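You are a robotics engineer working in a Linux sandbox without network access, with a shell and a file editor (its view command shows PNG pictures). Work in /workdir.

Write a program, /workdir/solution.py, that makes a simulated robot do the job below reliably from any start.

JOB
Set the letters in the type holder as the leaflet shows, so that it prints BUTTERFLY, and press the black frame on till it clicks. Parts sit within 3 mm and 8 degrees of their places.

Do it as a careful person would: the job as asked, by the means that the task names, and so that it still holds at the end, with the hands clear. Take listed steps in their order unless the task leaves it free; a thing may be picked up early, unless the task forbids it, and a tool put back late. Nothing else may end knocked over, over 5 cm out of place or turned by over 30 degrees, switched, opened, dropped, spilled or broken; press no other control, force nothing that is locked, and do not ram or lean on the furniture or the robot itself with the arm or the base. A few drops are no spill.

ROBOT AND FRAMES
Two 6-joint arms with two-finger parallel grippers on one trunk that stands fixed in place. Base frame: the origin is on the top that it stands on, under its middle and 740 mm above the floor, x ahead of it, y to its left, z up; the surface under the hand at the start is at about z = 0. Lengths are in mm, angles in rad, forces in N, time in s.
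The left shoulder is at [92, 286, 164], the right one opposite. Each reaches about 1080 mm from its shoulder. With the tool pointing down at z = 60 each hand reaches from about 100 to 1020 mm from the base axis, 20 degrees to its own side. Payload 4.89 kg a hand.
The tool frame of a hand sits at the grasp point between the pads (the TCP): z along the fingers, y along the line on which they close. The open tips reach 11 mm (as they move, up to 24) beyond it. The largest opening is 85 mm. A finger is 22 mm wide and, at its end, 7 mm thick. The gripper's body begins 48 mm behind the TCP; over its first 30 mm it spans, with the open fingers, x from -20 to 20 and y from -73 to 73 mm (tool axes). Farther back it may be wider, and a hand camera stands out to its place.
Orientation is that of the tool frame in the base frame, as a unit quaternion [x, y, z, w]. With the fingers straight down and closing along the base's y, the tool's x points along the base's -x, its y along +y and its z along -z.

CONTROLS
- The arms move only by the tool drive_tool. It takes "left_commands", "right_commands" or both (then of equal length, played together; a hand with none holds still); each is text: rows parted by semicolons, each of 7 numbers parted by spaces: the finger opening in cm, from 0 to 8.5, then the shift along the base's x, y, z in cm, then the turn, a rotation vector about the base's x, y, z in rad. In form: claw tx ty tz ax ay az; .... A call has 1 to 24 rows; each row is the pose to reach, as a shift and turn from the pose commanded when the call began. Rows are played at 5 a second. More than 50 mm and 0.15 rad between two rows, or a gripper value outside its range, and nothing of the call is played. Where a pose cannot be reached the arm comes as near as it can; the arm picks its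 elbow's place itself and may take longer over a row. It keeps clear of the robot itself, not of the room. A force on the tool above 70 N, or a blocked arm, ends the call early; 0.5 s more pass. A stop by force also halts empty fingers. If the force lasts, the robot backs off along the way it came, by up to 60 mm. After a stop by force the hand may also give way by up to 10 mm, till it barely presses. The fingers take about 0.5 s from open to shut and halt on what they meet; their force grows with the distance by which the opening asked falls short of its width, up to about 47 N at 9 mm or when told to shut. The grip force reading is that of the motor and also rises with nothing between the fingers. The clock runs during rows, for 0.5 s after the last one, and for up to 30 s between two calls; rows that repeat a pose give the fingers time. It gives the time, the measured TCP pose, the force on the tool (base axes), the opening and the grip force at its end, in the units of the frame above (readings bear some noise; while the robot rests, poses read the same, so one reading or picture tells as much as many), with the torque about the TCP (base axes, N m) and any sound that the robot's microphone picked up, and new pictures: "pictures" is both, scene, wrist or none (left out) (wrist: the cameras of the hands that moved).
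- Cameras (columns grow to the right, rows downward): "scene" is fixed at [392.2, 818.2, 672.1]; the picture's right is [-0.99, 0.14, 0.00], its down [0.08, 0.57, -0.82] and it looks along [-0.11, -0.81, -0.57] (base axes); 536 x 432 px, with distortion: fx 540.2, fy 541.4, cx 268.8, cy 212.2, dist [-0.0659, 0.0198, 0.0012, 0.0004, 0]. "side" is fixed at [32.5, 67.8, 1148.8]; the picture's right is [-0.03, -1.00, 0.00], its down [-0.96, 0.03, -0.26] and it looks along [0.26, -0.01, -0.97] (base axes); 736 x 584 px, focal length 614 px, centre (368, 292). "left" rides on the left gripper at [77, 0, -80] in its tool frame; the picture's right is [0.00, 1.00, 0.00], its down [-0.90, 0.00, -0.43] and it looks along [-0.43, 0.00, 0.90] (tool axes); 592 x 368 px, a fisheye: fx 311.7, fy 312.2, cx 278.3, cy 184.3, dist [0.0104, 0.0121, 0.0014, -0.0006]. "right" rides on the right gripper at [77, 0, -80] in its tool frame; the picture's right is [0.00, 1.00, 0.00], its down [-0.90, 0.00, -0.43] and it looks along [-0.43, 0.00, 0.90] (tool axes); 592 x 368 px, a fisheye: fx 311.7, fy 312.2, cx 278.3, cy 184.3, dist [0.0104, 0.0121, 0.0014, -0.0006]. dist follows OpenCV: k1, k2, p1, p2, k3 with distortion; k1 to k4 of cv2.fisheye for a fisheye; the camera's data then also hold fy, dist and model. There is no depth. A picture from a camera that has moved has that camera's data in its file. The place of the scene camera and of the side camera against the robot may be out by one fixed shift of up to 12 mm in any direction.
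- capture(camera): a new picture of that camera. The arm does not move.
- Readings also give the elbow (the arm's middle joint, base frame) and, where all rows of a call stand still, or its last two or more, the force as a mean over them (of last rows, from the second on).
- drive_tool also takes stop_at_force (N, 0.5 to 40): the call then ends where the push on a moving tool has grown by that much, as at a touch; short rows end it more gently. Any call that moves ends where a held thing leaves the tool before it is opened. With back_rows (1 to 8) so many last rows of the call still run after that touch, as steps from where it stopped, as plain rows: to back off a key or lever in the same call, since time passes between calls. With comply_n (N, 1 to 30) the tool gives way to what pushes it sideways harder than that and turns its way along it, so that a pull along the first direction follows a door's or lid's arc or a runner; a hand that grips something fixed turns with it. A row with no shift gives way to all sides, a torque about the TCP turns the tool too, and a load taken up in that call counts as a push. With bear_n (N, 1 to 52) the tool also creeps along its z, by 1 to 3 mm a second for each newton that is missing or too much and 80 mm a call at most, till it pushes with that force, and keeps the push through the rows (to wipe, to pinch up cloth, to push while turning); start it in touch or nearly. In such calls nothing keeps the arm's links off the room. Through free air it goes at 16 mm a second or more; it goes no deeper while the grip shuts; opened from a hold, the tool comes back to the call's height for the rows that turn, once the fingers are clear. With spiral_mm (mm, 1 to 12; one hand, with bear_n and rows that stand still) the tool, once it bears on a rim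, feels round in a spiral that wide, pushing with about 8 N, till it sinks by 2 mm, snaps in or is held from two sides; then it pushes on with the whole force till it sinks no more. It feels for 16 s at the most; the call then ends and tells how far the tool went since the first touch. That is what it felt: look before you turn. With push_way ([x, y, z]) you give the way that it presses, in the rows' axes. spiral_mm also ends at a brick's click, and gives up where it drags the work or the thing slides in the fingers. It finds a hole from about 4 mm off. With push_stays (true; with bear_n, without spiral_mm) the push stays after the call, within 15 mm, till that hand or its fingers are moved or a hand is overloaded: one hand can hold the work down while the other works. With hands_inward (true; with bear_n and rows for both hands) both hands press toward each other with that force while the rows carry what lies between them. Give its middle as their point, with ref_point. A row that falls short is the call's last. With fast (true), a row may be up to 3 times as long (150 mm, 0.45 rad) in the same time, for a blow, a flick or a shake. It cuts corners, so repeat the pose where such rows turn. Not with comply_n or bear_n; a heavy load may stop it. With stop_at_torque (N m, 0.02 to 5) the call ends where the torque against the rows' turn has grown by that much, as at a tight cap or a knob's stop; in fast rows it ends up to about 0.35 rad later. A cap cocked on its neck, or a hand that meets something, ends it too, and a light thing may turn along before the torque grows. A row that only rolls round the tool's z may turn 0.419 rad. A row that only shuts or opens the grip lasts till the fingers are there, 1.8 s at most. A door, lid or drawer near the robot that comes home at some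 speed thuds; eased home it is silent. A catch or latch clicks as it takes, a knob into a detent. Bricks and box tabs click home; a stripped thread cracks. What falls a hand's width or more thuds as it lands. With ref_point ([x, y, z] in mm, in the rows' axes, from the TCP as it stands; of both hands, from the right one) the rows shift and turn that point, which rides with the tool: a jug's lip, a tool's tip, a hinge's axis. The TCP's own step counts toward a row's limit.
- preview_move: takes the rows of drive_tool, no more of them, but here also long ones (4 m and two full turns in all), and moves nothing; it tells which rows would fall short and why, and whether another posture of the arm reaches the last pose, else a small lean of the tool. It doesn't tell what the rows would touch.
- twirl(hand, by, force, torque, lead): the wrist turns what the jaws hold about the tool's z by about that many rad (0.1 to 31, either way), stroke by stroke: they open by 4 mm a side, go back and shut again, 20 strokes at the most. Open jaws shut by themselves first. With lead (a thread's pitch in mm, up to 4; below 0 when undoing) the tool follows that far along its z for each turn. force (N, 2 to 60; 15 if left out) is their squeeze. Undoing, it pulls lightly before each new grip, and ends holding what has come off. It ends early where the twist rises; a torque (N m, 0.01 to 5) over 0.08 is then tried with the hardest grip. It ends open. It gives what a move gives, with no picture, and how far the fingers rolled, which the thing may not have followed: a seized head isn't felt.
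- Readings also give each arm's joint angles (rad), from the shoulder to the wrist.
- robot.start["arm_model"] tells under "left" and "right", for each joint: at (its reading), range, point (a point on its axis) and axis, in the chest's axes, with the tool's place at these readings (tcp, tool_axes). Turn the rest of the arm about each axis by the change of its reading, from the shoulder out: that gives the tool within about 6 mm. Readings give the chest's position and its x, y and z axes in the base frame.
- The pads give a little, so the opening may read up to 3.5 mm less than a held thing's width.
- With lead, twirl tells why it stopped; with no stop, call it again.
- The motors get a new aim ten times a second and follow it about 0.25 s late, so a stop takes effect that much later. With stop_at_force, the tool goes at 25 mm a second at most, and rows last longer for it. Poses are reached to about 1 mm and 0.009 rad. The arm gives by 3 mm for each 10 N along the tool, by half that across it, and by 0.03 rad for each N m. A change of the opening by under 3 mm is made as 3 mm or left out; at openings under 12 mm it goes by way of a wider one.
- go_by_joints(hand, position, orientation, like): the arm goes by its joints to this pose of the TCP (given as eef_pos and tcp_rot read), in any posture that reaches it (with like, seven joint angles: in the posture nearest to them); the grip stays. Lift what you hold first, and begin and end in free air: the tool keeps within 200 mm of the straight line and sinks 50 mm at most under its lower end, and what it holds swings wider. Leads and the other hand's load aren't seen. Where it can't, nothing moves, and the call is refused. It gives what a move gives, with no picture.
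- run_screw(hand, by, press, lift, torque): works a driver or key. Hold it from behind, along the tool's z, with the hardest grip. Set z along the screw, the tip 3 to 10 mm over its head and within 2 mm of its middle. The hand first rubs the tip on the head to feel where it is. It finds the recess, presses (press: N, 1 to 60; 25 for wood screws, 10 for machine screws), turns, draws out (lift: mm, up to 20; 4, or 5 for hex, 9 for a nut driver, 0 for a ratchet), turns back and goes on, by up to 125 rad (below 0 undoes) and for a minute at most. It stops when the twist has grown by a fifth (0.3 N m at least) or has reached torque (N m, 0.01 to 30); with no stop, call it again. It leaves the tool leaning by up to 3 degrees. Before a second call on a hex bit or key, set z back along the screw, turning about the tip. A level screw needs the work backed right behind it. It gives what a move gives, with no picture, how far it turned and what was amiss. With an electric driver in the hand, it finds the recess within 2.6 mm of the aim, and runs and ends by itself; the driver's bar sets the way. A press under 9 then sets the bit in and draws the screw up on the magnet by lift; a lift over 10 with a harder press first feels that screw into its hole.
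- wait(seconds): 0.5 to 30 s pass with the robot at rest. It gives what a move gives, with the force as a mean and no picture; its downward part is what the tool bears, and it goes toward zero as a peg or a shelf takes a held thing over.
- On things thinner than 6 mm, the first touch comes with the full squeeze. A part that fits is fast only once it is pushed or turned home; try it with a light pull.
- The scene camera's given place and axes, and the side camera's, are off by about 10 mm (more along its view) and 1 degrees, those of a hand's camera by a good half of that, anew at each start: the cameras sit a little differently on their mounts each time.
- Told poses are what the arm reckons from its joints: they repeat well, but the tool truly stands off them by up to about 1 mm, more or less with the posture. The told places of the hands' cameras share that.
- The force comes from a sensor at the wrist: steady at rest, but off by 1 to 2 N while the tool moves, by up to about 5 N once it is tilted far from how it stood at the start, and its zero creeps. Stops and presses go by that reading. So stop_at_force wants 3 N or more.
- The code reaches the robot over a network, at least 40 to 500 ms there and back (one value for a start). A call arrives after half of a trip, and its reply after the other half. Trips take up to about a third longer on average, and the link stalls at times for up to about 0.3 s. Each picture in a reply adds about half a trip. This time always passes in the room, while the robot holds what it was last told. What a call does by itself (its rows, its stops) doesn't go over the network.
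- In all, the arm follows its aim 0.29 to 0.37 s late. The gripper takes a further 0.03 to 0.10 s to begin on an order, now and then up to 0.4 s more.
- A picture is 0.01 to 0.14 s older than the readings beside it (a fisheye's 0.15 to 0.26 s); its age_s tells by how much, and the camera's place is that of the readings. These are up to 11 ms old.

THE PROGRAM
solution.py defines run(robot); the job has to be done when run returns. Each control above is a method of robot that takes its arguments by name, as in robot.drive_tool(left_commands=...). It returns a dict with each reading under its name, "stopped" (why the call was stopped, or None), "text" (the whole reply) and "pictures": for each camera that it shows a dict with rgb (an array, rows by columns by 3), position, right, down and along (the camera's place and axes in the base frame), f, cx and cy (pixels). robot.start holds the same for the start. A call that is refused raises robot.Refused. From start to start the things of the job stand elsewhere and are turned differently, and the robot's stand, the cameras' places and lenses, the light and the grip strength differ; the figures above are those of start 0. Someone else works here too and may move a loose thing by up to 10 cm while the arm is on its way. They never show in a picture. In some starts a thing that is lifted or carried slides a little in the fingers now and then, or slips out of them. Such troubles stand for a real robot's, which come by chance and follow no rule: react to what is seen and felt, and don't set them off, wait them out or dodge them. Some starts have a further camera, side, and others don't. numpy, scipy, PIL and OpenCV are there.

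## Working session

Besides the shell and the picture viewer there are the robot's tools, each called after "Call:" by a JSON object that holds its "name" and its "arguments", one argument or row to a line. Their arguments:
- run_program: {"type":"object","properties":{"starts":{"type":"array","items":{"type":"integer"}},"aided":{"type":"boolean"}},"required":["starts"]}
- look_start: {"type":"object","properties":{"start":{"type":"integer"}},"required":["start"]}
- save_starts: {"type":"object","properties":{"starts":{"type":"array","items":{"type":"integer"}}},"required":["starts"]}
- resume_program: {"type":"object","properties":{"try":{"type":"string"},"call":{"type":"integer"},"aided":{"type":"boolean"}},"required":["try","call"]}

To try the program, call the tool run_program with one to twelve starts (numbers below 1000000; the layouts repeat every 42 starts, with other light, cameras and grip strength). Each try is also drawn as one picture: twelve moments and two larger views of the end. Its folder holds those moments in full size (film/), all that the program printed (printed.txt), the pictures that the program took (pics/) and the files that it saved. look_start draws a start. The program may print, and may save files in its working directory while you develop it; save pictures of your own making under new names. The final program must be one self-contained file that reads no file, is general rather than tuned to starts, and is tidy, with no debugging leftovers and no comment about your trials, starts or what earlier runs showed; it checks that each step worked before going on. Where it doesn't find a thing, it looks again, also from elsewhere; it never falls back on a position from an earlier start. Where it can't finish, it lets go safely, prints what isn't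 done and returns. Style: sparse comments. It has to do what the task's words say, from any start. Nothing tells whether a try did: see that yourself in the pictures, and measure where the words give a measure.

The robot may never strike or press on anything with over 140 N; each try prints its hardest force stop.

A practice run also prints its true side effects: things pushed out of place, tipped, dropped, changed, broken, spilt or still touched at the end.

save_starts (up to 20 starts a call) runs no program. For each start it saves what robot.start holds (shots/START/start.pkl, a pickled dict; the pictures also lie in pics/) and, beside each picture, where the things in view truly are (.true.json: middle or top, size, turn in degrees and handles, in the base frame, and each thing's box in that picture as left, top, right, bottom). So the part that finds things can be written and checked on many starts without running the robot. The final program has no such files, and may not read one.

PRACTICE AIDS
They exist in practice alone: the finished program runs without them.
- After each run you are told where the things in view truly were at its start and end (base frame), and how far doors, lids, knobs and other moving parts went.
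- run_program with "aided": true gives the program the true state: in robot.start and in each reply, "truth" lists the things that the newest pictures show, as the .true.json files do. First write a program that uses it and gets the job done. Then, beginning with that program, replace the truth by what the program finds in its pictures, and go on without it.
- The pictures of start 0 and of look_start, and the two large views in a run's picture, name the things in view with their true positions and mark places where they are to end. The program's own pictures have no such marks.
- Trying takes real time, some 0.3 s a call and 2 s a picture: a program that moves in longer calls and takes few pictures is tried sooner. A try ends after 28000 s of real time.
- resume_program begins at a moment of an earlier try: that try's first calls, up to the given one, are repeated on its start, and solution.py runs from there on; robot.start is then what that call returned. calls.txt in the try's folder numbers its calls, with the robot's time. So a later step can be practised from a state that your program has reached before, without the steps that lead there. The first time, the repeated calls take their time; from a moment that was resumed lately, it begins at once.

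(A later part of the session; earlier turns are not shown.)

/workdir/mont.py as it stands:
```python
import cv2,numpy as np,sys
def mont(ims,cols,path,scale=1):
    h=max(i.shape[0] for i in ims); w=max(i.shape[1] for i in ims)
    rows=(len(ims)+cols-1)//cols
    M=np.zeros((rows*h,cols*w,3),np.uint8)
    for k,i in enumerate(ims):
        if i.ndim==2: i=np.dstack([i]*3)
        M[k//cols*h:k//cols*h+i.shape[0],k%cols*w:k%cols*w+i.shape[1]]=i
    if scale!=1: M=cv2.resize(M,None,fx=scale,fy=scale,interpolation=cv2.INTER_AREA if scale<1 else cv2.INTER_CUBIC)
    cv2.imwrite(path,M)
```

View /workdir/v/a.png

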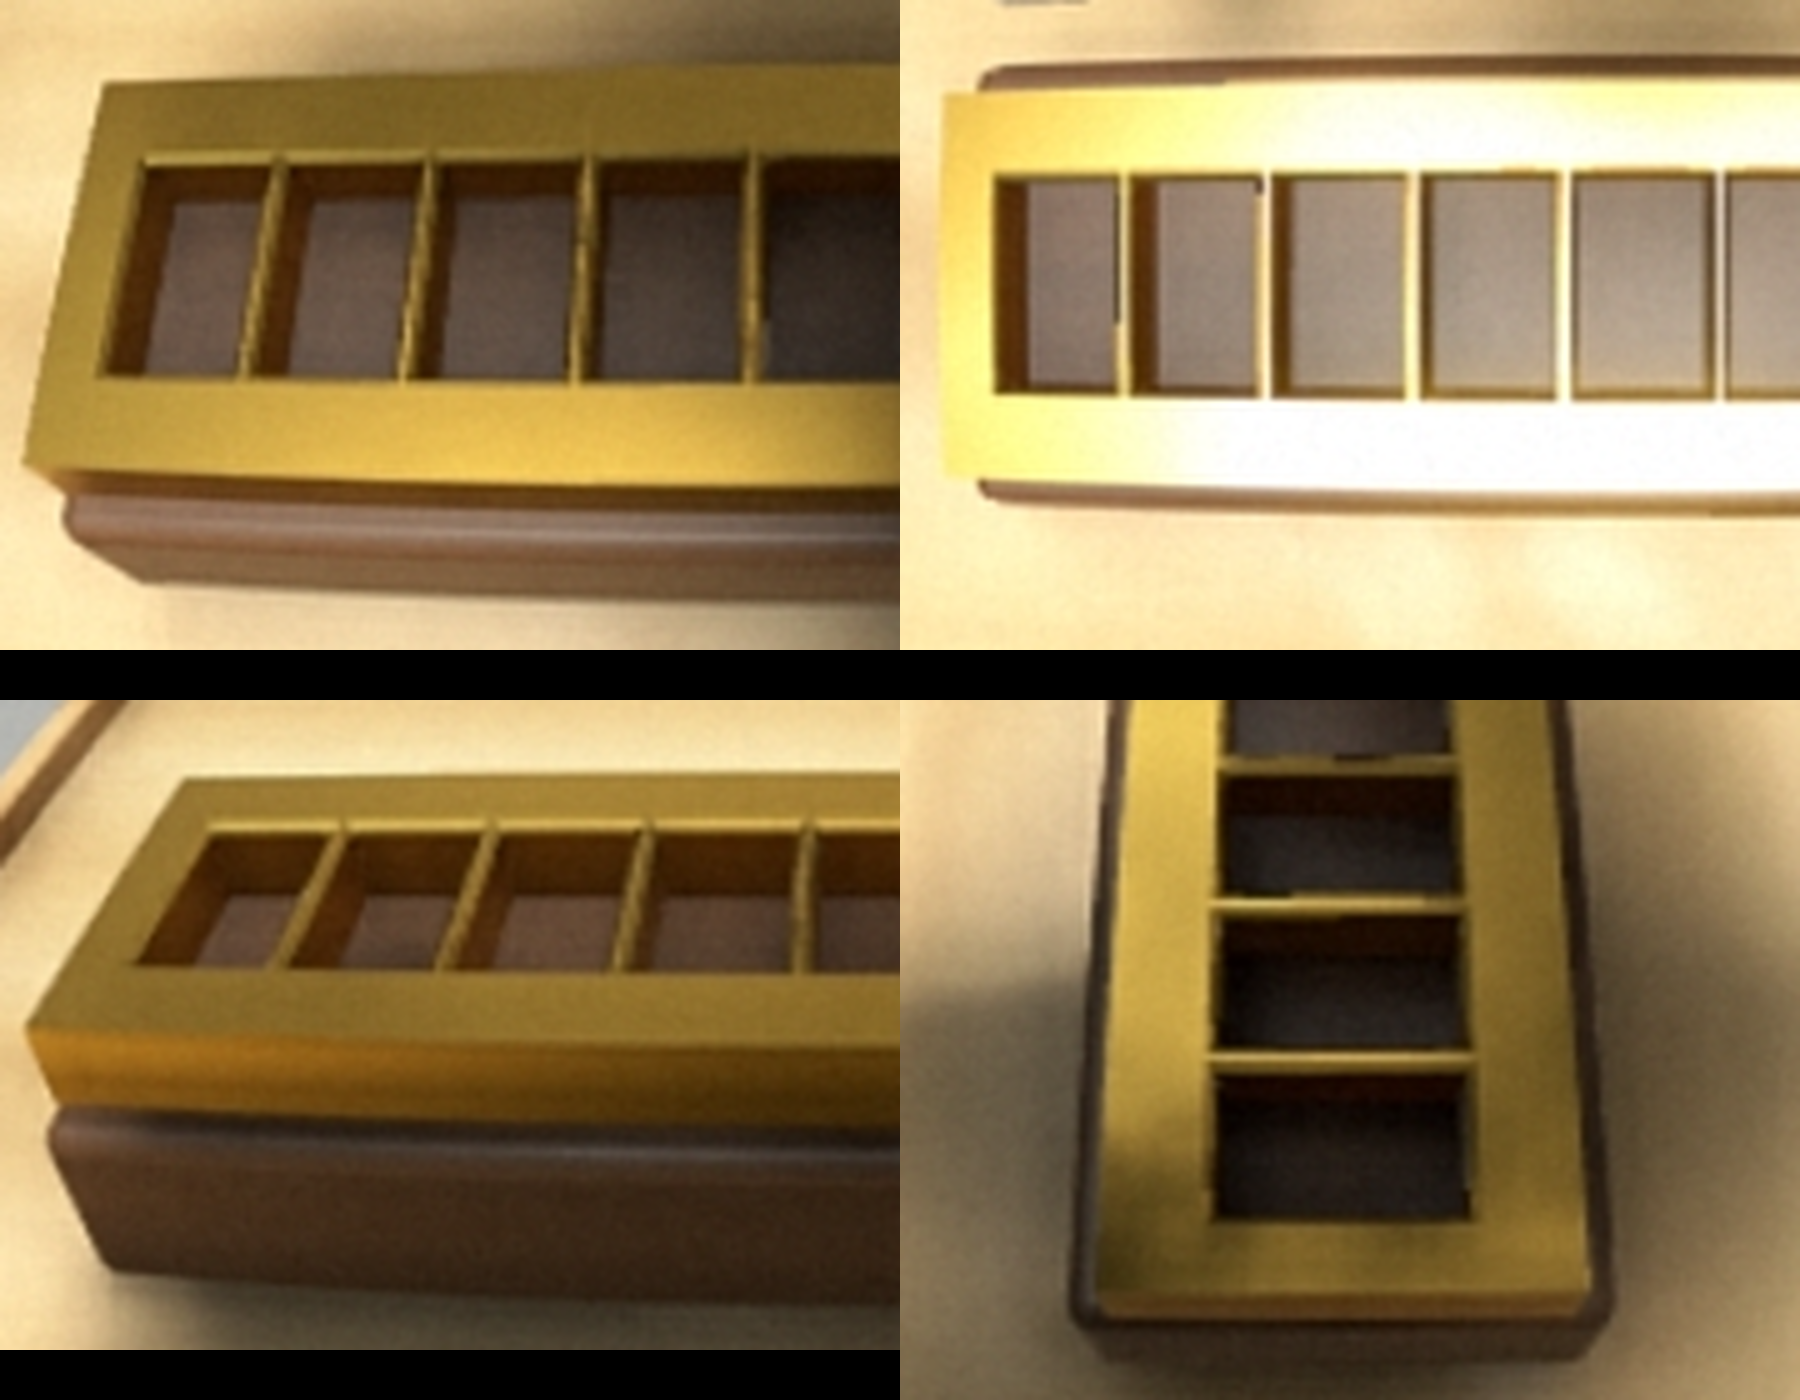

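View /workdir/v/b.png

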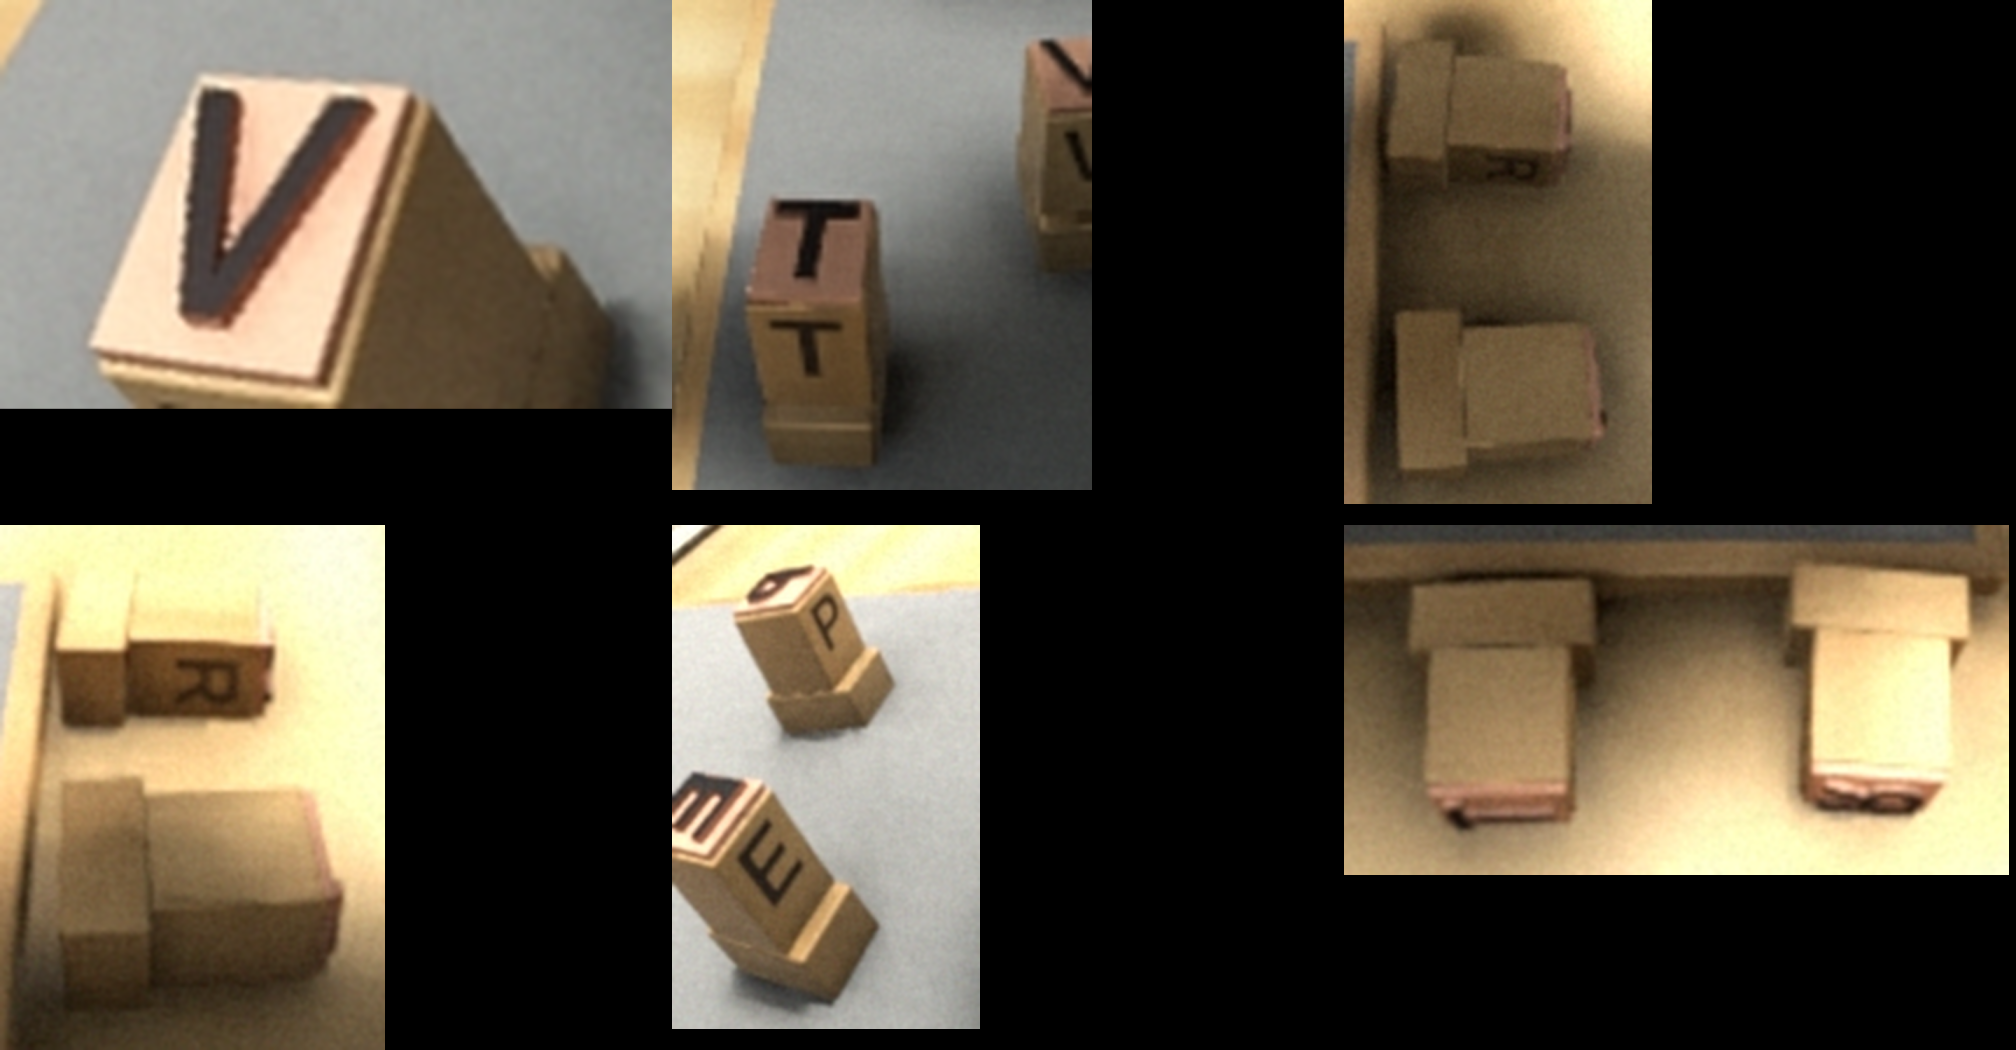

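```bash
cd /workdir; cat > exp_base.py <<'E'
import numpy as np, json, pickle, time
from scipy.spatial.transform import Rotation as Rot
np.set_printoptions(suppress=True, precision=3, linewidth=200)
DOWN = np.diag([-1., 1., -1.])
def Rz(a): return Rot.from_rotvec([0,0,a]).as_matrix()
def Ry(a): return Rot.from_rotvec([0,a,0]).as_matrix()
def Rx(a): return Rot.from_rotvec([a,0,0]).as_matrix()
LOG=[]
def fmt(rows): return ';'.join(' '.join('%.4f' % v for v in r) for r in rows)
class Arm:
    def __init__(s, robot, side):
        s.r, s.side = robot, side
        s.upd(robot.start); s.cp, s.cR = s.p.copy(), s.R.copy(); s.gap=85
    def upd(s, rep):
        s.rep = rep
        s.p = np.array(rep[s.side+'_eef_pos'], float)
        s.R = Rot.from_quat(rep[s.side+'_tcp_rot']).as_matrix()
        LOG.append(rep)
    def move(s, p, R, gap=None, pictures=None, step=40, hold=2, **kw0):
        if gap is not None: s.gap=gap
        while True:
            d = np.array(p, float)-s.cp
            w = Rot.from_matrix(R@s.cR.T).as_rotvec()
            n = int(max(1, np.ceil(np.linalg.norm(d)/step), np.ceil(np.linalg.norm(w)/0.13)))
            m = min(n, 20)
            rows = [[s.gap/10, *(d*k/n/10), *(w*k/n)] for k in range(1, m+1)]
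            if m == n: rows += [rows[-1]]*hold
            kw = {s.side+'_commands': fmt(rows), **kw0}
            if pictures and m == n: kw['pictures'] = pictures
            s.upd(s.r.drive_tool(**kw))
            s.cp = s.cp+d*m/n; s.cR = Rot.from_rotvec(w*m/n).as_matrix()@s.cR
            if s.rep['stopped']: s.cp, s.cR = s.p.copy(), s.R.copy()
            if m == n or s.rep['stopped']: break
        print(s.side, 't',s.rep['clock'], np.round(p,1), 'err', s.p-p, Rot.from_matrix(s.R@R.T).as_rotvec(), s.rep['stopped'], 'gap',s.rep[s.side+'_finger_gap'], s.rep[s.side+'_grip_force'], 'F',s.rep[s.side+'_force'], s.rep[s.side+'_joint angles'])
        extra=[l for l in s.rep['text'].split('\n') if not l.startswith(('left_','right_','clock','chest')) and 'joints allow' not in l]
        if extra: print('   TEXT', extra)
        return s.rep
    def look(s, tgt, dist, R, **kw):
        cam = np.array([77,0,-80.]); al = np.array([-0.43,0,0.903])
        p = np.array(tgt)-R@(cam+al*dist)
        return s.move(p, R, pictures='wrist', **kw)
    def preview(s, poses, gap=30):
        rows=[[gap/10, *((np.array(p)-s.cp)/10), *Rot.from_matrix(R@s.cR.T).as_rotvec()] for p,R in poses]
        return s.r.preview_move(**{s.side+'_commands': fmt(rows)})
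def dump(): pickle.dump(LOG, open('log.pkl','wb'))
E
cat exp_base.py > solution.py; cat >> solution.py <<'E'
def run(robot):
    t0=time.time()
    L, R = Arm(robot,'left'), Arm(robot,'right')
    R.move([400,-150,250], DOWN)
    for g in (85,60,42,30,18,0):
        R.move([400,-150,250], DOWN, gap=g, pictures='wrist', hold=3)
    print('time',time.time()-t0)
    R.move([400,-150,200], DOWN, gap=30)
    for d in (0,0,0.2,0.4,0.6,0.8,1.0,2.0,1.8,1.6,1.4,1.2,1.0,0):
        R.move([400+d,-150,200], DOWN)
    for d in (0.3,0.6,0.9,1.2,0.9,0.6,0.3,0):
        R.move([400,-150+d,200], DOWN)
    for d in (0.003,0.006,0.009,0.012,0.009,0.006,0.003,0):
        R.move([400,-150,200], Rz(d)@DOWN)
    for z in (190,180,170,160): R.move([400,-150,z], DOWN, step=2)
    print('time',time.time()-t0)
    for poses in ([([300,-200,150],DOWN),([222,-466,150],DOWN),([222,-466,40],DOWN)],
                  [([174,-232,150],DOWN),([174,-232,40],DOWN)],
                  [([100,-100,150],DOWN),([20,-20,100],DOWN)],
                  [([400,-150,150],Rz(1.5)@DOWN),([400,-150,150],Rz(3.0)@DOWN),([400,-150,150],Rz(-2.0)@DOWN)],
                  [([570,400,340],DOWN)], [([400,-150,-50],DOWN)]):
        r=R.preview(poses); print(r)
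    print('time',time.time()-t0)
    R.move([400,-150,120], Rz(-1.57)@DOWN, gap=30)
    L.move([400,150,150], Rz(-1.57)@Ry(-0.7)@DOWN, pictures='both')
    L.move([300,100,150], Rz(-1.0)@Ry(-0.7)@DOWN, pictures='both')
    r=robot.capture(camera='side'); print(r.keys(), r['text'])
    print('time',time.time()-t0)
    dump()
E
```

```text
(no output)
```

Call:
{"name": "run_program", "arguments": {
  "starts": [0]
}}

```text
start 0: the program ran to its end; ended at 85 s after 52 calls; force stops 0; side effects: none; picture: runs/006_start0/film.png
truly, at the start (base frame, mm): letter b stamp middle [331.0, 268.0, 23.0], turned -110.0 degrees; letter u stamp middle [222.0, -466.0, 15.0], turned -95.0 degrees; letter t stamp middle [207.0, 110.0, 7.0], turned -178.0 degrees; letter t stamp middle [325.0, -237.0, 23.0], turned -92.0 degrees; letter e stamp middle [323.0, 144.0, 23.0], turned -92.0 degrees; letter r stamp middle [209.0, 61.0, 7.0], turned 6.0 degrees; letter f stamp middle [174.0, -232.0, 15.0], turned -49.0 degrees; letter l stamp middle [119.0, 35.0, 15.0], turned -146.0 degrees; letter y stamp middle [498.0, 44.0, 15.0], turned -158.0 degrees; clamp frame middle [458.0, -330.0, 21.0], turned -88.0 degrees; stamp leaflet middle [629.0, -109.0, 133.0], turned -90.0 degrees; letter v stamp middle [361.0, -273.0, 23.0], turned -83.0 degrees; floral fabric middle [387.0, 430.0, 24.0], its own corners [[320.0, 520.0, 5.0], [261.0, 424.0, 0.0], [400.0, 341.0, 26.0], [510.0, 343.0, 1.0]], 23% lying open; type holder middle [317.0, -97.0, 16.0], turned -90.0 degrees; type board middle [378.0, -333.0, 9.0], turned -88.0 degrees; letter a stamp middle [357.0, 228.0, 23.0], turned -90.0 degrees
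truly, at the end (base frame, mm): letter b stamp middle [331.0, 268.0, 23.0], turned -110.0 degrees; letter u stamp middle [222.0, -466.0, 15.0], turned -95.0 degrees; letter t stamp middle [207.0, 110.0, 7.0], turned -178.0 degrees; letter t stamp middle [325.0, -237.0, 23.0], turned -92.0 degrees; letter e stamp middle [323.0, 144.0, 23.0], turned -92.0 degrees; letter r stamp middle [209.0, 61.0, 7.0], turned 6.0 degrees; letter f stamp middle [174.0, -232.0, 15.0], turned -49.0 degrees; letter l stamp middle [119.0, 35.0, 15.0], turned -146.0 degrees; letter y stamp middle [498.0, 44.0, 15.0], turned -158.0 degrees; clamp frame middle [458.0, -330.0, 21.0], turned -88.0 degrees; letter p stamp middle [357.0, 88.0, 23.0], turned -83.0 degrees; type holder middle [317.0, -97.0, 16.0], turned -90.0 degrees; letter v stamp middle [361.0, -273.0, 23.0], turned -83.0 degrees; letter board middle [357.0, 158.0, 4.0], turned -90.0 degrees; letter a stamp middle [357.0, 228.0, 23.0], turned -90.0 degrees; type board middle [378.0, -333.0, 9.0], turned -88.0 degrees
: the arm would meet the robot's body; short by 75.0 mm and 0.0 rad; no clear posture reaches the last pose from here; it does with the tool turned by [0.0, 0.262, 0.0] rad about the base axes)", 'right hand would fall short': "row 2, 3 (row 2: the arm would meet the robot's body; short by 75.0 mm and 0.0 rad; no clear posture reaches the last pose from here; it does with the tool turned by [0.0, 0.262, 0.0] rad about the base axes)", 'pictures': {}}
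{'stopped': None, 'text': "right hand would fall short: row 2 (row 2: the arm would meet the robot's body; short by 47.0 mm and 0.0 rad; no clear posture reaches the last pose from here; it does with the tool turned by [-0.262, 0.0, 0.0] rad about the base axes)", 'right hand would fall short': "row 2 (row 2: the arm would meet the robot's body; short by 47.0 mm and 0.0 rad; no clear posture reaches the last pose from here; it does with the tool turned by [-0.262, 0.0, 0.0] rad about the base axes)", 'pictures': {}}
{'stopped': None, 'text': "right hand would fall short: row 2 (row 2: the arm would meet the robot's body; short by 31.0 mm and 0.0 rad; no clear posture reaches the last pose from here)", 'right hand would fall short': "row 2 (row 2: the arm would meet the robot's body; short by 31.0 mm and 0.0 rad; no clear posture reaches the last pose from here)", 'pictures': {}}
{'stopped': None, 'text': 'every row is in reach', 'every row is in reach': '', 'pictures': {}}
{'stopped': None, 'text': 'right hand would fall short: row 1 (row 1: joint 3 at its end (1 is at the shoulder); short by 140.0 mm and 0.0 rad; no clear posture reaches the last pose from here)', 'right hand would fall short': 'row 1 (row 1: joint 3 at its end (1 is at the shoulder); short by 140.0 mm and 0.0 rad; no clear posture reaches the last pose from here)', 'pictures': {}}
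{'stopped': None, 'text': 'every row is in reach', 'every row is in reach': '', 'pictures': {}}
time 54.31012153625488
right t 78.1 [ 400 -150  120] err [ 0.1  0.4 -0.2] [-0.003 -0.     0.002] None gap 30.1 0.1 F [-1.7, 0.9, 0.2] [0.358, -0.014, 0.0, 2.203, 2.187, 1.571, 1.927]
left t 82.0 [400 150 150] err [-0.1 -0.2 -0.3] [-0.002 -0.003  0.   ] None gap 85.1 0.0 F [1.7, -0.4, 1.0] [-0.059, -0.18, 0.0, 2.417, 2.19, 0.871, -1.648]
left t 84.7 [300 100 150] err [-0.4  0.3  0.1] [-0.    -0.003 -0.001] None gap 85.1 0.1 F [1.0, -0.6, 0.9] [0.302, -0.372, 0.0, 2.737, 2.941, 1.145, -0.571]
dict_keys(['stopped', 'text', 'taken', 'pictures']) taken
time 64.38409042358398
```

```bash
cd /workdir; d=$(ls -d runs/* | tail -1); ls $d $d/pics; cat $d/printed.txt | cut -c1-900
```

```text
runs/006_start0:
calls.txt
film
film.png
log.pkl
pics
printed.txt
solution.py

runs/006_start0/pics:
000_left.json
000_left.png
000_right.json
000_right.png
000_scene.json
000_scene.png
000_side.json
000_side.png
002_right.json
002_right.png
003_right.json
003_right.png
005_right.json
005_right.png
006_right.json
006_right.png
007_right.json
007_right.png
009_right.json
009_right.png
063_left.json
063_left.png
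063_scene.json
063_scene.png
064_left.json
064_left.png
064_scene.json
064_scene.png
065_side.json
065_side.png
right t 2.1 [ 400 -150  250] err [-0.4 -0.1 -0.1] [ 0.     0.    -0.002] None gap 85.1 0.1 F [-0.3, 0.4, 0.1] [0.358, -0.162, 0.0, 1.969, 1.806, 1.571, 0.358]
right t 3.8 [ 400 -150  250] err [-0.3 -0.1  0. ] [ 0.     0.    -0.002] None gap 85.1 0.1 F [-0.1, 0.4, -0.1] [0.358, -0.162, 0.0, 1.969, 1.806, 1.571, 0.358]
right t 5.9 [ 400 -150  250] err [-0.3 -0.1 -0.1] [ 0.     0.    -0.002] None gap 60.2 0.1 F [-0.5, 0.5, -0.5] [0.358, -0.161, 0.0, 1.969, 1.806, 1.571, 0.358]
right t 8.0 [ 400 -150  250] err [-0.3 -0.1 -0.1] [ 0.     0.    -0.002] None gap 41.9 0.1 F [-0.3, 0.5, -0.1] [0.358, -0.161, 0.0, 1.969, 1.806, 1.571, 0.358]
right t 10.1 [ 400 -150  250] err [-0.3 -0.1 -0.1] [ 0.     0.    -0.002] None gap 30.1 0.1 F [-0.5, 0.3, -0.2] [0.358, -0.161, 0.0, 1.969, 1.806, 1.571, 0.358]
right t 12.1 [ 400 -150  250] err [-0.3 -0.1 -0.2] [ 0.     0.    -0.002] None gap 17.9 0.1 F [-0.4, 0.5, -0.1] [0.358, -0.161, 0.0, 1.969, 1.806, 1.571, 0.358]
right t 14.2 [ 400 -150  250] err [-0.3 -0.1 -0.2] [ 0.     0.    -0.002] None gap 0.0 36.0 F [-0.2, 0.4, -0.5] [0.358, -0.161, 0.0, 1.969, 1.806, 1.571, 0.358]
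time 13.810199499130249
right t 16.1 [ 400 -150  200] err [ 0.2  0.1 -0.4] [ 0.     0.    -0.002] None gap 30.1 0.0 F [-1.4, 0.3, 0.5] [0.358, -0.12, 0.0, 2.068, 1.946, 1.571, 0.358]
right t 17.6 [ 400 -150  200] err [ 0.2  0.1 -0.3] [ 0.     0.    -0.002] None gap 30.1 0.1 F [-1.0, 0.5, 0.3] [0.358, -0.122, 0.0, 2.068, 1.946, 1.571, 0.358]
right t 19.2 [ 400 -150  200] err [ 0.2  0.1 -0.3] [ 0.     0.    -0.002] None gap 30.1 0.1 F [-1.4, 0.7, 0.5] [0.358, -0.122, 0.0, 2.068, 1.946, 1.571, 0.358]
right t 20.8 [ 400.2 -150.   200. ] err [ 0.   0.1 -0.3] [ 0.     0.    -0.002] None gap 30.1 0.0 F [-1.4, 0.5, 0.5] [0.358, -0.122, 0.0, 2.068, 1.946, 1.571, 0.358]
right t 22.3 [ 400.4 -150.   200. ] err [-0.2  0.1 -0.3] [ 0.     0.    -0.002] None gap 30.1 0.0 F [-1.3, 0.5, 0.4] [0.358, -0.122, 0.0, 2.068, 1.946, 1.571, 0.358]
right t 23.9 [ 400.6 -150.   200. ] err [-0.4  0.1 -0.3] [ 0.     0.    -0.002] None gap 30.1 0.1 F [-1.3, 0.5, 0.7] [0.358, -0.122, 0.0, 2.068, 1.946, 1.571, 0.358]
right t 25.4 [ 400.8 -150.   200. ] err [ 0.2 -0.1 -0.3] [ 0.     0.    -0.002] None gap 30.1 0.1 F [-1.6, 0.9, 0.4] [0.356, -0.119, 0.0, 2.066, 1.946, 1.571, 0.356]
right t 26.9 [ 401. -150.  200.] err [ 0.  -0.1 -0.3] [ 0.     0.    -0.002] None gap 30.1 0.0 F [-1.8, 0.6, 0.5] [0.356, -0.12, 0.0, 2.066, 1.946, 1.571, 0.356]
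right t 28.5 [ 402. -150.  200.] err [ 0.1 -0.3 -0.2] [ 0.     0.    -0.002] None gap 30.1 0.0 F [-1.2, 0.7, 0.6] [0.354, -0.117, 0.0, 2.065, 1.948, 1.571, 0.356]
right t 30.1 [ 401.8 -150.   200. ] err [ 0.3 -0.2 -0.2] [ 0.     0.    -0.002] None gap 30.1 0.0 F [-1.1, 1.0, 0.3] [0.354, -0.117, 0.0, 2.065, 1.948, 1.571, 0.356]
right t 31.7 [ 401.6 -150.   200. ] err [ 0.5 -0.3 -0.2] [ 0.     0.    -0.002] None gap 30.1 0.1 F [-1.1, 0.8, 0.4] [0.354, -0.117, 0.0, 2.065, 1.948, 1.571, 0.356]
right t 33.3 [ 401.4 -150.   200. ] err [-0.5 -0.3 -0.3] [ 0.     0.    -0.002] None gap 30.1 0.2 F [-0.2, 0.6, 0.2] [0.356, -0.12, 0.0, 2.066, 1.948, 1.571, 0.356]
right t 34.8 [ 401.2 -150.   200. ] err [-0.3 -0.3 -0.3] [ 0.     0.    -0.002] None gap 30.1 0.1 F [-0.2, 1.0, 0.3] [0.356, -0.119, 0.0, 2.066, 1.948, 1.571, 0.356]
right t 36.4 [ 401. -150.  200.] err [ 0.  -0.3 -0.3] [ 0.     0.    -0.002] None gap 30.1 0.1 F [-0.2, 0.9, 0.6] [0.356, -0.119, 0.0, 2.066, 1.948, 1.571, 0.356]
right t 38.0 [ 400 -150  200] err [-0.1 -0.1 -0.2] [ 0.     0.    -0.002] None gap 30.1 0.2 F [-0.7, 0.4, 0.2] [0.358, -0.122, 0.0, 2.068, 1.946, 1.571, 0.358]
right t 39.5 [ 400.  -149.7  200. ] err [-0.1 -0.4 -0.2] [ 0.     0.    -0.002] None gap 30.1 0.1 F [-0.3, 0.6, 0.0] [0.358, -0.122, 0.0, 2.068, 1.946, 1.571, 0.358]
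right t 41.1 [ 400.  -149.4  200. ] err [-0.1 -0.7 -0.2] [ 0.     0.    -0.002] None gap 30.1 0.0 F [-0.3, 0.6, 0.2] [0.358, -0.122, 0.0, 2.068, 1.946, 1.571, 0.358]
right t 42.6 [ 400.  -149.1  200. ] err [ 0.3  0.2 -0.4] [ 0.     0.    -0.002] None gap 30.1 0.0 F [-0.2, 0.3, 0.2] [0.36, -0.119, 0.0, 2.066, 1.948, 1.571, 0.36]
right t 44.2 [ 400.  -148.8  200. ] err [ 0.3 -0.1 -0.4] [ 0.     0.    -0.002] None gap 30.1 0.1 F [-0.2, 0.3, 0.4] [0.36, -0.119, 0.0, 2.066, 1.948, 1.571, 0.36]
right t 45.8 [ 400.  -149.1  200. ] err [ 0.3  0.2 -0.4] [ 0.     0.    -0.002] None gap 30.1 0.1 F [-0.3, 0.2, 0.2] [0.36, -0.119, 0.0, 2.066, 1.948, 1.571, 0.36]
right t 47.3 [ 400.  -149.4  200. ] err [ 0.3  0.5 -0.4] [ 0.     0.    -0.002] None gap 30.1 0.0 F [-0.5, 0.4, 0.0] [0.36, -0.119, 0.0, 2.066, 1.948, 1.571, 0.36]
right t 48.9 [ 400.  -149.7  200. ] err [-0.2 -0.2 -0.4] [ 0.     0.    -0.002] None gap 30.1 0.0 F [-0.6, 0.7, 0.0] [0.358, -0.122, 0.0, 2.068, 1.948, 1.571, 0.358]
right t 50.4 [ 400 -150  200] err [-0.2  0.1 -0.4] [ 0.     0.    -0.002] None gap 30.1 0.1 F [-0.3, 0.2, -0.1] [0.358, -0.12, 0.0, 2.068, 1.948, 1.571, 0.358]
right t 52.0 [ 400 -150  200] err [-0.2  0.1 -0.4] [ 0.     0.    -0.005] None gap 30.1 0.0 F [-0.4, 0.3, -0.3] [0.358, -0.12, 0.0, 2.068, 1.948, 1.571, 0.358]
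right t 53.5 [ 400 -150  200] err [-0.2  0.1 -0.5] [ 0.  0. -0.] None gap 30.1 0.1 F [-0.2, 0.3, 0.2] [0.358, -0.12, 0.0, 2.068, 1.948, 1.571, 0.349]
right t 55.1 [ 400 -150  200] err [-0.2  0.1 -0.5] [ 0.     0.    -0.003] None gap 30.1 0.2 F [-0.3, 0.3, -0.1] [0.358, -0.12, 0.0, 2.068, 1.948, 1.571, 0.349]
right t 56.6 [ 400 -150  200] err [-0.2  0.1 -0.5] [ 0.     0.    -0.006] None gap 30.1 0.1 F [-0.3, 0.5, -0.1] [0.358, -0.12, 0.0, 2.068, 1.948, 1.571, 0.349]
right t 58.2 [ 400 -150  200] err [-0.2  0.1 -0.5] [ 0.     0.    -0.003] None gap 30.1 0.1 F [0.0, 0.7, -0.2] [0.358, -0.12, 0.0, 2.068, 1.948, 1.571, 0.349]
right t 59.7 [ 400 -150  200] err [-0.2  0.1 -0.5] [ 0.  0. -0.] None gap 30.1 0.0 F [0.1, 0.9, 0.4] [0.358, -0.12, 0.0, 2.068, 1.948, 1.571, 0.349]
right t 61.3 [ 400 -150  200] err [-0.2  0.1 -0.5] [ 0.     0.    -0.005] None gap 30.1 0.1 F [0.1, 0.7, -0.2] [0.358, -0.12, 0.0, 2.068, 1.948, 1.571, 0.358]
right t 62.8 [ 400 -150  200] err [-0.2  0.1 -0.5] [ 0.     0.    -0.002] None gap 30.1 0.0 F [-0.4, 0.9, -0.1] [0.358, -0.12, 0.0, 2.068, 1.948, 1.571, 0.358]
right t 65.2 [ 400 -150  190] err [0.1 0.1 0.2] [ 0.     0.    -0.002] None gap 30.1 0.1 F [-1.9, -0.3, 0.2] [0.358, -0.112, 0.0, 2.086, 1.974, 1.571, 0.358]
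right t 67.5 [ 400 -150  180] err [0.2 0.3 0.5] [ 0.     0.    -0.002] None gap 30.1 0.1 F [-0.7, 0.0, 0.4] [0.358, -0.099, 0.0, 2.103, 2.004, 1.571, 0.358]
right t 69.9 [ 400 -150  170] err [ 0.4  0.1 -0.4] [ 0.     0.    -0.002] None gap 30.1 0.1 F [-0.7, -0.7, 0.2] [0.358, -0.087, 0.0, 2.122, 2.035, 1.571, 0.358]
right t 72.3 [ 400 -150  160] err [ 0.5  0.2 -0.1] [ 0.     0.    -0.002] None gap 30.1 0.1 F [-1.1, 0.5, -0.9] [0.358, -0.073, 0.0, 2.138, 2.065, 1.571, 0.358]
time 52.51516318321228
{'stopped': None, 'text': "right hand would fall short: row 2, 3 (row 2: the arm would meet the robot's body; short by 75.0 mm and 0.0 rad; no clear posture reaches the last pose from here; it does with the tool turned by [0.0, 0.262, 0.0] rad about the base axes)", 'right hand would fall short': "row 2, 3 (row 2: the arm would meet the robot's body; short by 75.0 mm and 0.0 rad; no clear posture reaches the last pose from here; it does with the tool turned by [0.0, 0.262, 0.0] rad about the base axes)", 'pictures': {}}
{'stopped': None, 'text': "right hand would fall short: row 2 (row 2: the arm would meet the robot's body; short by 47.0 mm and 0.0 rad; no clear posture reaches the last pose from here; it does with the tool turned by [-0.262, 0.0, 0.0] rad about the base axes)", 'right hand would fall short': "row 2 (row 2: the arm would meet the robot's body; short by 47.0 mm and 0.0 rad; no clear posture reaches the last pose from here; it does with the tool turned by [-0.262, 0.0, 0.0] rad about the base axes)", 'pictures': {}}
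{'stopped': None, 'text': "right hand would fall short: row 2 (row 2: the arm would meet the robot's body; short by 31.0 mm and 0.0 rad; no clear posture reaches the last pose from here)", 'right hand would fall short': "row 2 (row 2: the arm would meet the robot's body; short by 31.0 mm and 0.0 rad; no clear posture reaches the last pose from here)", 'pictures': {}}
{'stopped': None, 'text': 'every row is in reach', 'every row is in reach': '', 'pictures': {}}
{'stopped': None, 'text': 'right hand would fall short: row 1 (row 1: joint 3 at its end (1 is at the shoulder); short by 140.0 mm and 0.0 rad; no clear posture reaches the last pose from here)', 'right hand would fall short': 'row 1 (row 1: joint 3 at its end (1 is at the shoulder); short by 140.0 mm and 0.0 rad; no clear posture reaches the last pose from here)', 'pictures': {}}
{'stopped': None, 'text': 'every row is in reach', 'every row is in reach': '', 'pictures': {}}
time 54.31012153625488
right t 78.1 [ 400 -150  120] err [ 0.1  0.4 -0.2] [-0.003 -0.     0.002] None gap 30.1 0.1 F [-1.7, 0.9, 0.2] [0.358, -0.014, 0.0, 2.203, 2.187, 1.571, 1.927]
left t 82.0 [400 150 150] err [-0.1 -0.2 -0.3] [-0.002 -0.003  0.   ] None gap 85.1 0.0 F [1.7, -0.4, 1.0] [-0.059, -0.18, 0.0, 2.417, 2.19, 0.871, -1.648]
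left t 84.7 [300 100 150] err [-0.4  0.3  0.1] [-0.    -0.003 -0.001] None gap 85.1 0.1 F [1.0, -0.6, 0.9] [0.302, -0.372, 0.0, 2.737, 2.941, 1.145, -0.571]
dict_keys(['stopped', 'text', 'taken', 'pictures']) taken
time 64.38409042358398
```

```bash
cd /workdir; python3 - <<'E'
import pickle,numpy as np
from scipy.spatial.transform import Rotation as Rot
np.set_printoptions(suppress=True, precision=4, linewidth=200)
L=pickle.load(open('runs/006_start0/log.pkl','rb'))
for r in L:
    for side in ('left','right'):
        if side in r['pictures']:
            p=r['pictures'][side]; R=Rot.from_quat(r[side+'_tcp_rot']).as_matrix()
            print(side,r['clock'],r[side+'_eef_pos'],p['position'],np.round(R.T@(p['position']-r[side+'_eef_pos']),1),R.T@p['along'],R.T@p['right'],p['age_s'])
E
python3 -c "
from mont import *
P='runs/006_start0/pics/'
mont([cv2.imread(P+f+'_right.png') for f in ('002','003','005','006','007','009')],3,'v/a.png')
mont([cv2.imread(P+f+'.png') for f in ('063_scene','064_scene','065_side')],3,'v/b.png',0.9)
"
```

```text
left 0.0 [573.7, 403.7, 344.3] [496.5 404.8 424.5] [ 77.4   0.8 -80. ] [-0.4318 -0.0004  0.902 ] [-0.0002  1.      0.0004] 0.251
right 0.0 [534.5, -170.4, 329.2] [ 457.8 -170.6  409.3] [ 76.7  -0.2 -80.1] [-0.4307 -0.0007  0.9025] [-0.0012  1.      0.0001] 0.212
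left 0.0 [573.7, 403.7, 344.3] [496.5 404.8 424.5] [ 77.4   0.8 -80. ] [-0.4318 -0.0004  0.902 ] [-0.0002  1.      0.0004] 0.251
right 0.0 [534.5, -170.4, 329.2] [ 457.8 -170.6  409.3] [ 76.7  -0.2 -80.1] [-0.4307 -0.0007  0.9025] [-0.0012  1.      0.0001] 0.212
right 3.8 [399.7, -150.1, 250.0] [ 323.  -150.4  330.2] [ 76.7  -0.5 -80.2] [-0.4306  0.0005  0.9025] [ 0.0006  1.     -0.0003] 0.239
right 5.9 [399.7, -150.1, 249.9] [ 323.  -150.4  330.1] [ 76.7  -0.5 -80.2] [-0.4306  0.0005  0.9025] [ 0.0006  1.     -0.0003] 0.238
right 8.0 [399.7, -150.1, 249.9] [ 323.  -150.4  330.1] [ 76.7  -0.5 -80.2] [-0.4306  0.0006  0.9025] [ 0.0006  1.     -0.0004] 0.217
right 10.1 [399.7, -150.1, 249.9] [ 323.  -150.4  330. ] [ 76.7  -0.5 -80.1] [-0.4306  0.0006  0.9025] [ 0.0006  1.     -0.0004] 0.24
right 12.1 [399.7, -150.1, 249.8] [ 323.  -150.4  330. ] [ 76.7  -0.5 -80.2] [-0.4305  0.0006  0.9026] [ 0.0006  1.     -0.0004] 0.239
right 14.2 [399.7, -150.1, 249.8] [ 323.  -150.4  329.9] [ 76.7  -0.5 -80.1] [-0.4305  0.0006  0.9026] [ 0.0006  1.     -0.0004] 0.228
left 82.0 [399.9, 149.8, 149.7] [399.2 260.8 161.4] [ 77.2  -0.6 -80.6] [-0.4305 -0.0003  0.9026] [0.     1.     0.0004] 0.254
left 84.7 [299.6, 100.3, 150.1] [239.6 193.6 161.6] [ 77.3  -0.1 -80.4] [-0.4314  0.0015  0.9022] [-0.0003  1.     -0.0018] 0.242
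```

View /workdir/v/a.png

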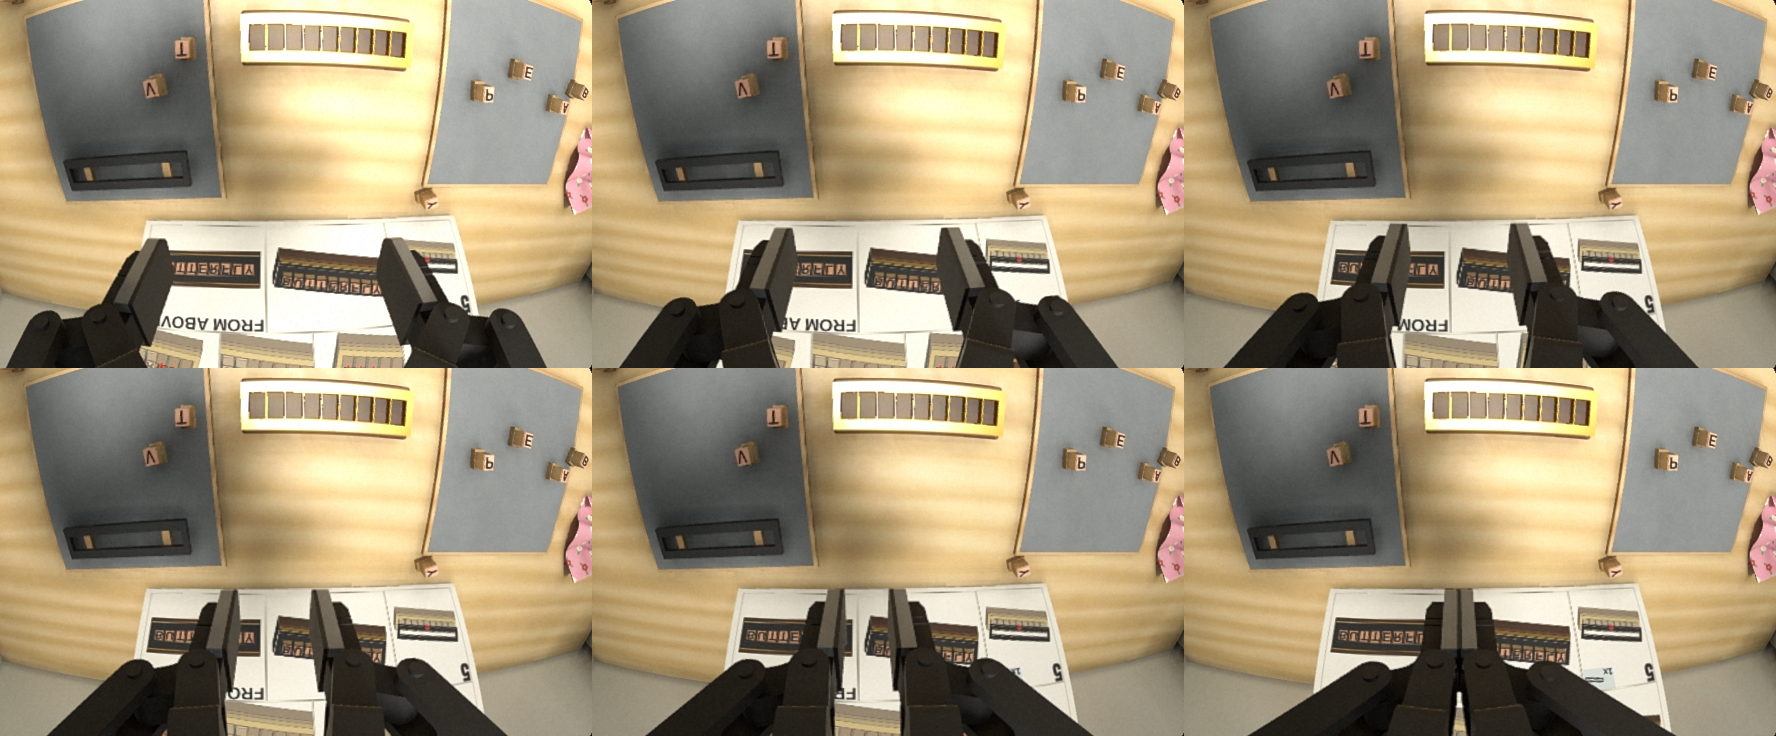

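View /workdir/v/b.png

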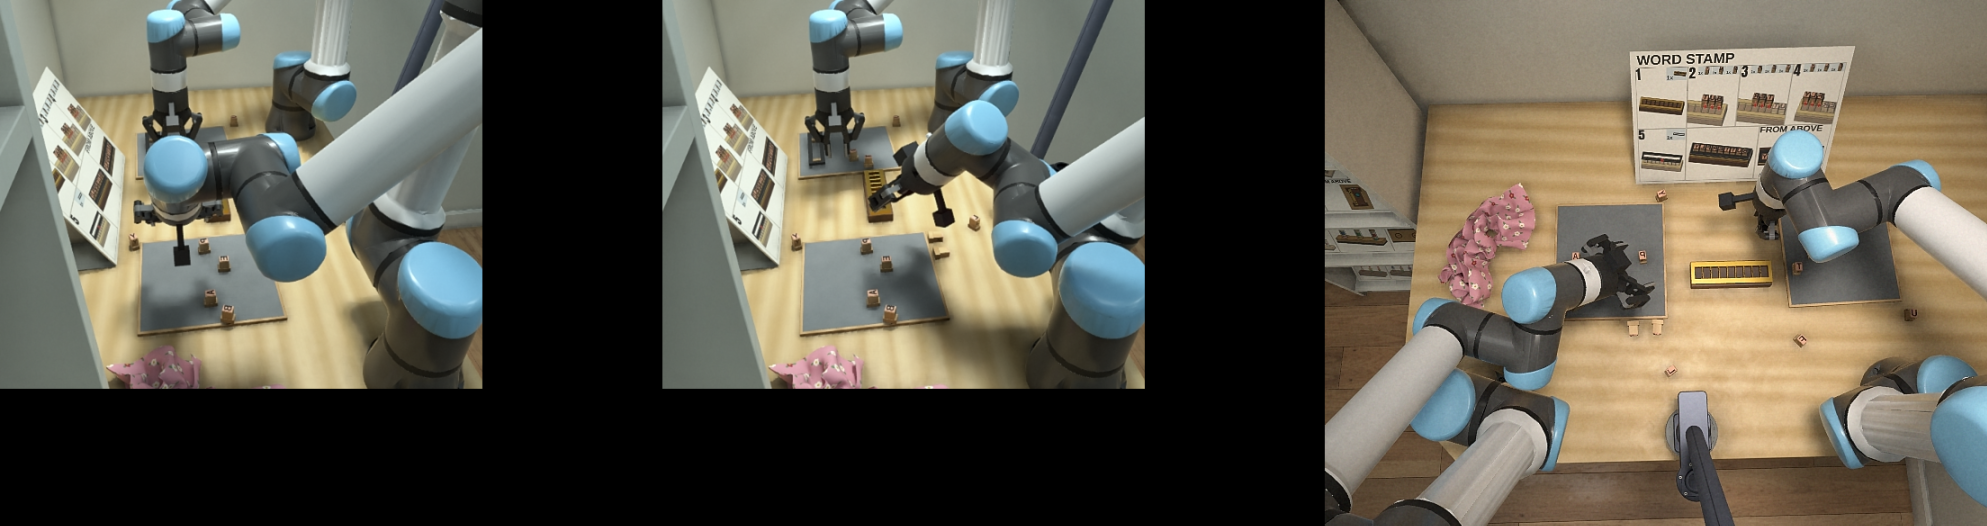

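```bash
cd /workdir; cat exp_base.py > solution.py; cat >> solution.py <<'E'
def run(robot):
    L, R = Arm(robot,'left'), Arm(robot,'right')
    H=np.array([317,-97,32.])
    R.move([400,-150,250], DOWN)
    for A,other in ((R,None),(L,R)):
        if other: other.move([400,-420,300],DOWN); A.move([400,150,250],DOWN)
        for yaw,tilt,d,dy in ((0,0,170,0),(0,0.4,200,0),(0,-0.3,170,0),(-0.8,0,170,0),(-1.57,0,170,30),(-1.57,0.35,200,0),(-1.57,-0.3,170,30),(-0.8,0.2,260,0),(0.8,0,170,0),(1.57,0,170,-30),(1.57,0.35,200,0),(0.3,0.2,300,0)):
            A.look(H+[0,dy,0], d, Rz(yaw)@Ry(tilt)@DOWN)
        for dx in (0,0.3,0.6,0.9,1.2,1.5):
            A.move([317+dx,-97,90], Rz(-1.57)@DOWN, pictures='wrist', gap=18)
        for a in (0.003,0.006,0.009,0.012):
            A.move([317+dx,-97,90], Rz(-1.57+a)@DOWN, pictures='wrist')
        A.move([350,-97,200], DOWN, gap=85)
    dump()
E

```

```text
(no output)
```

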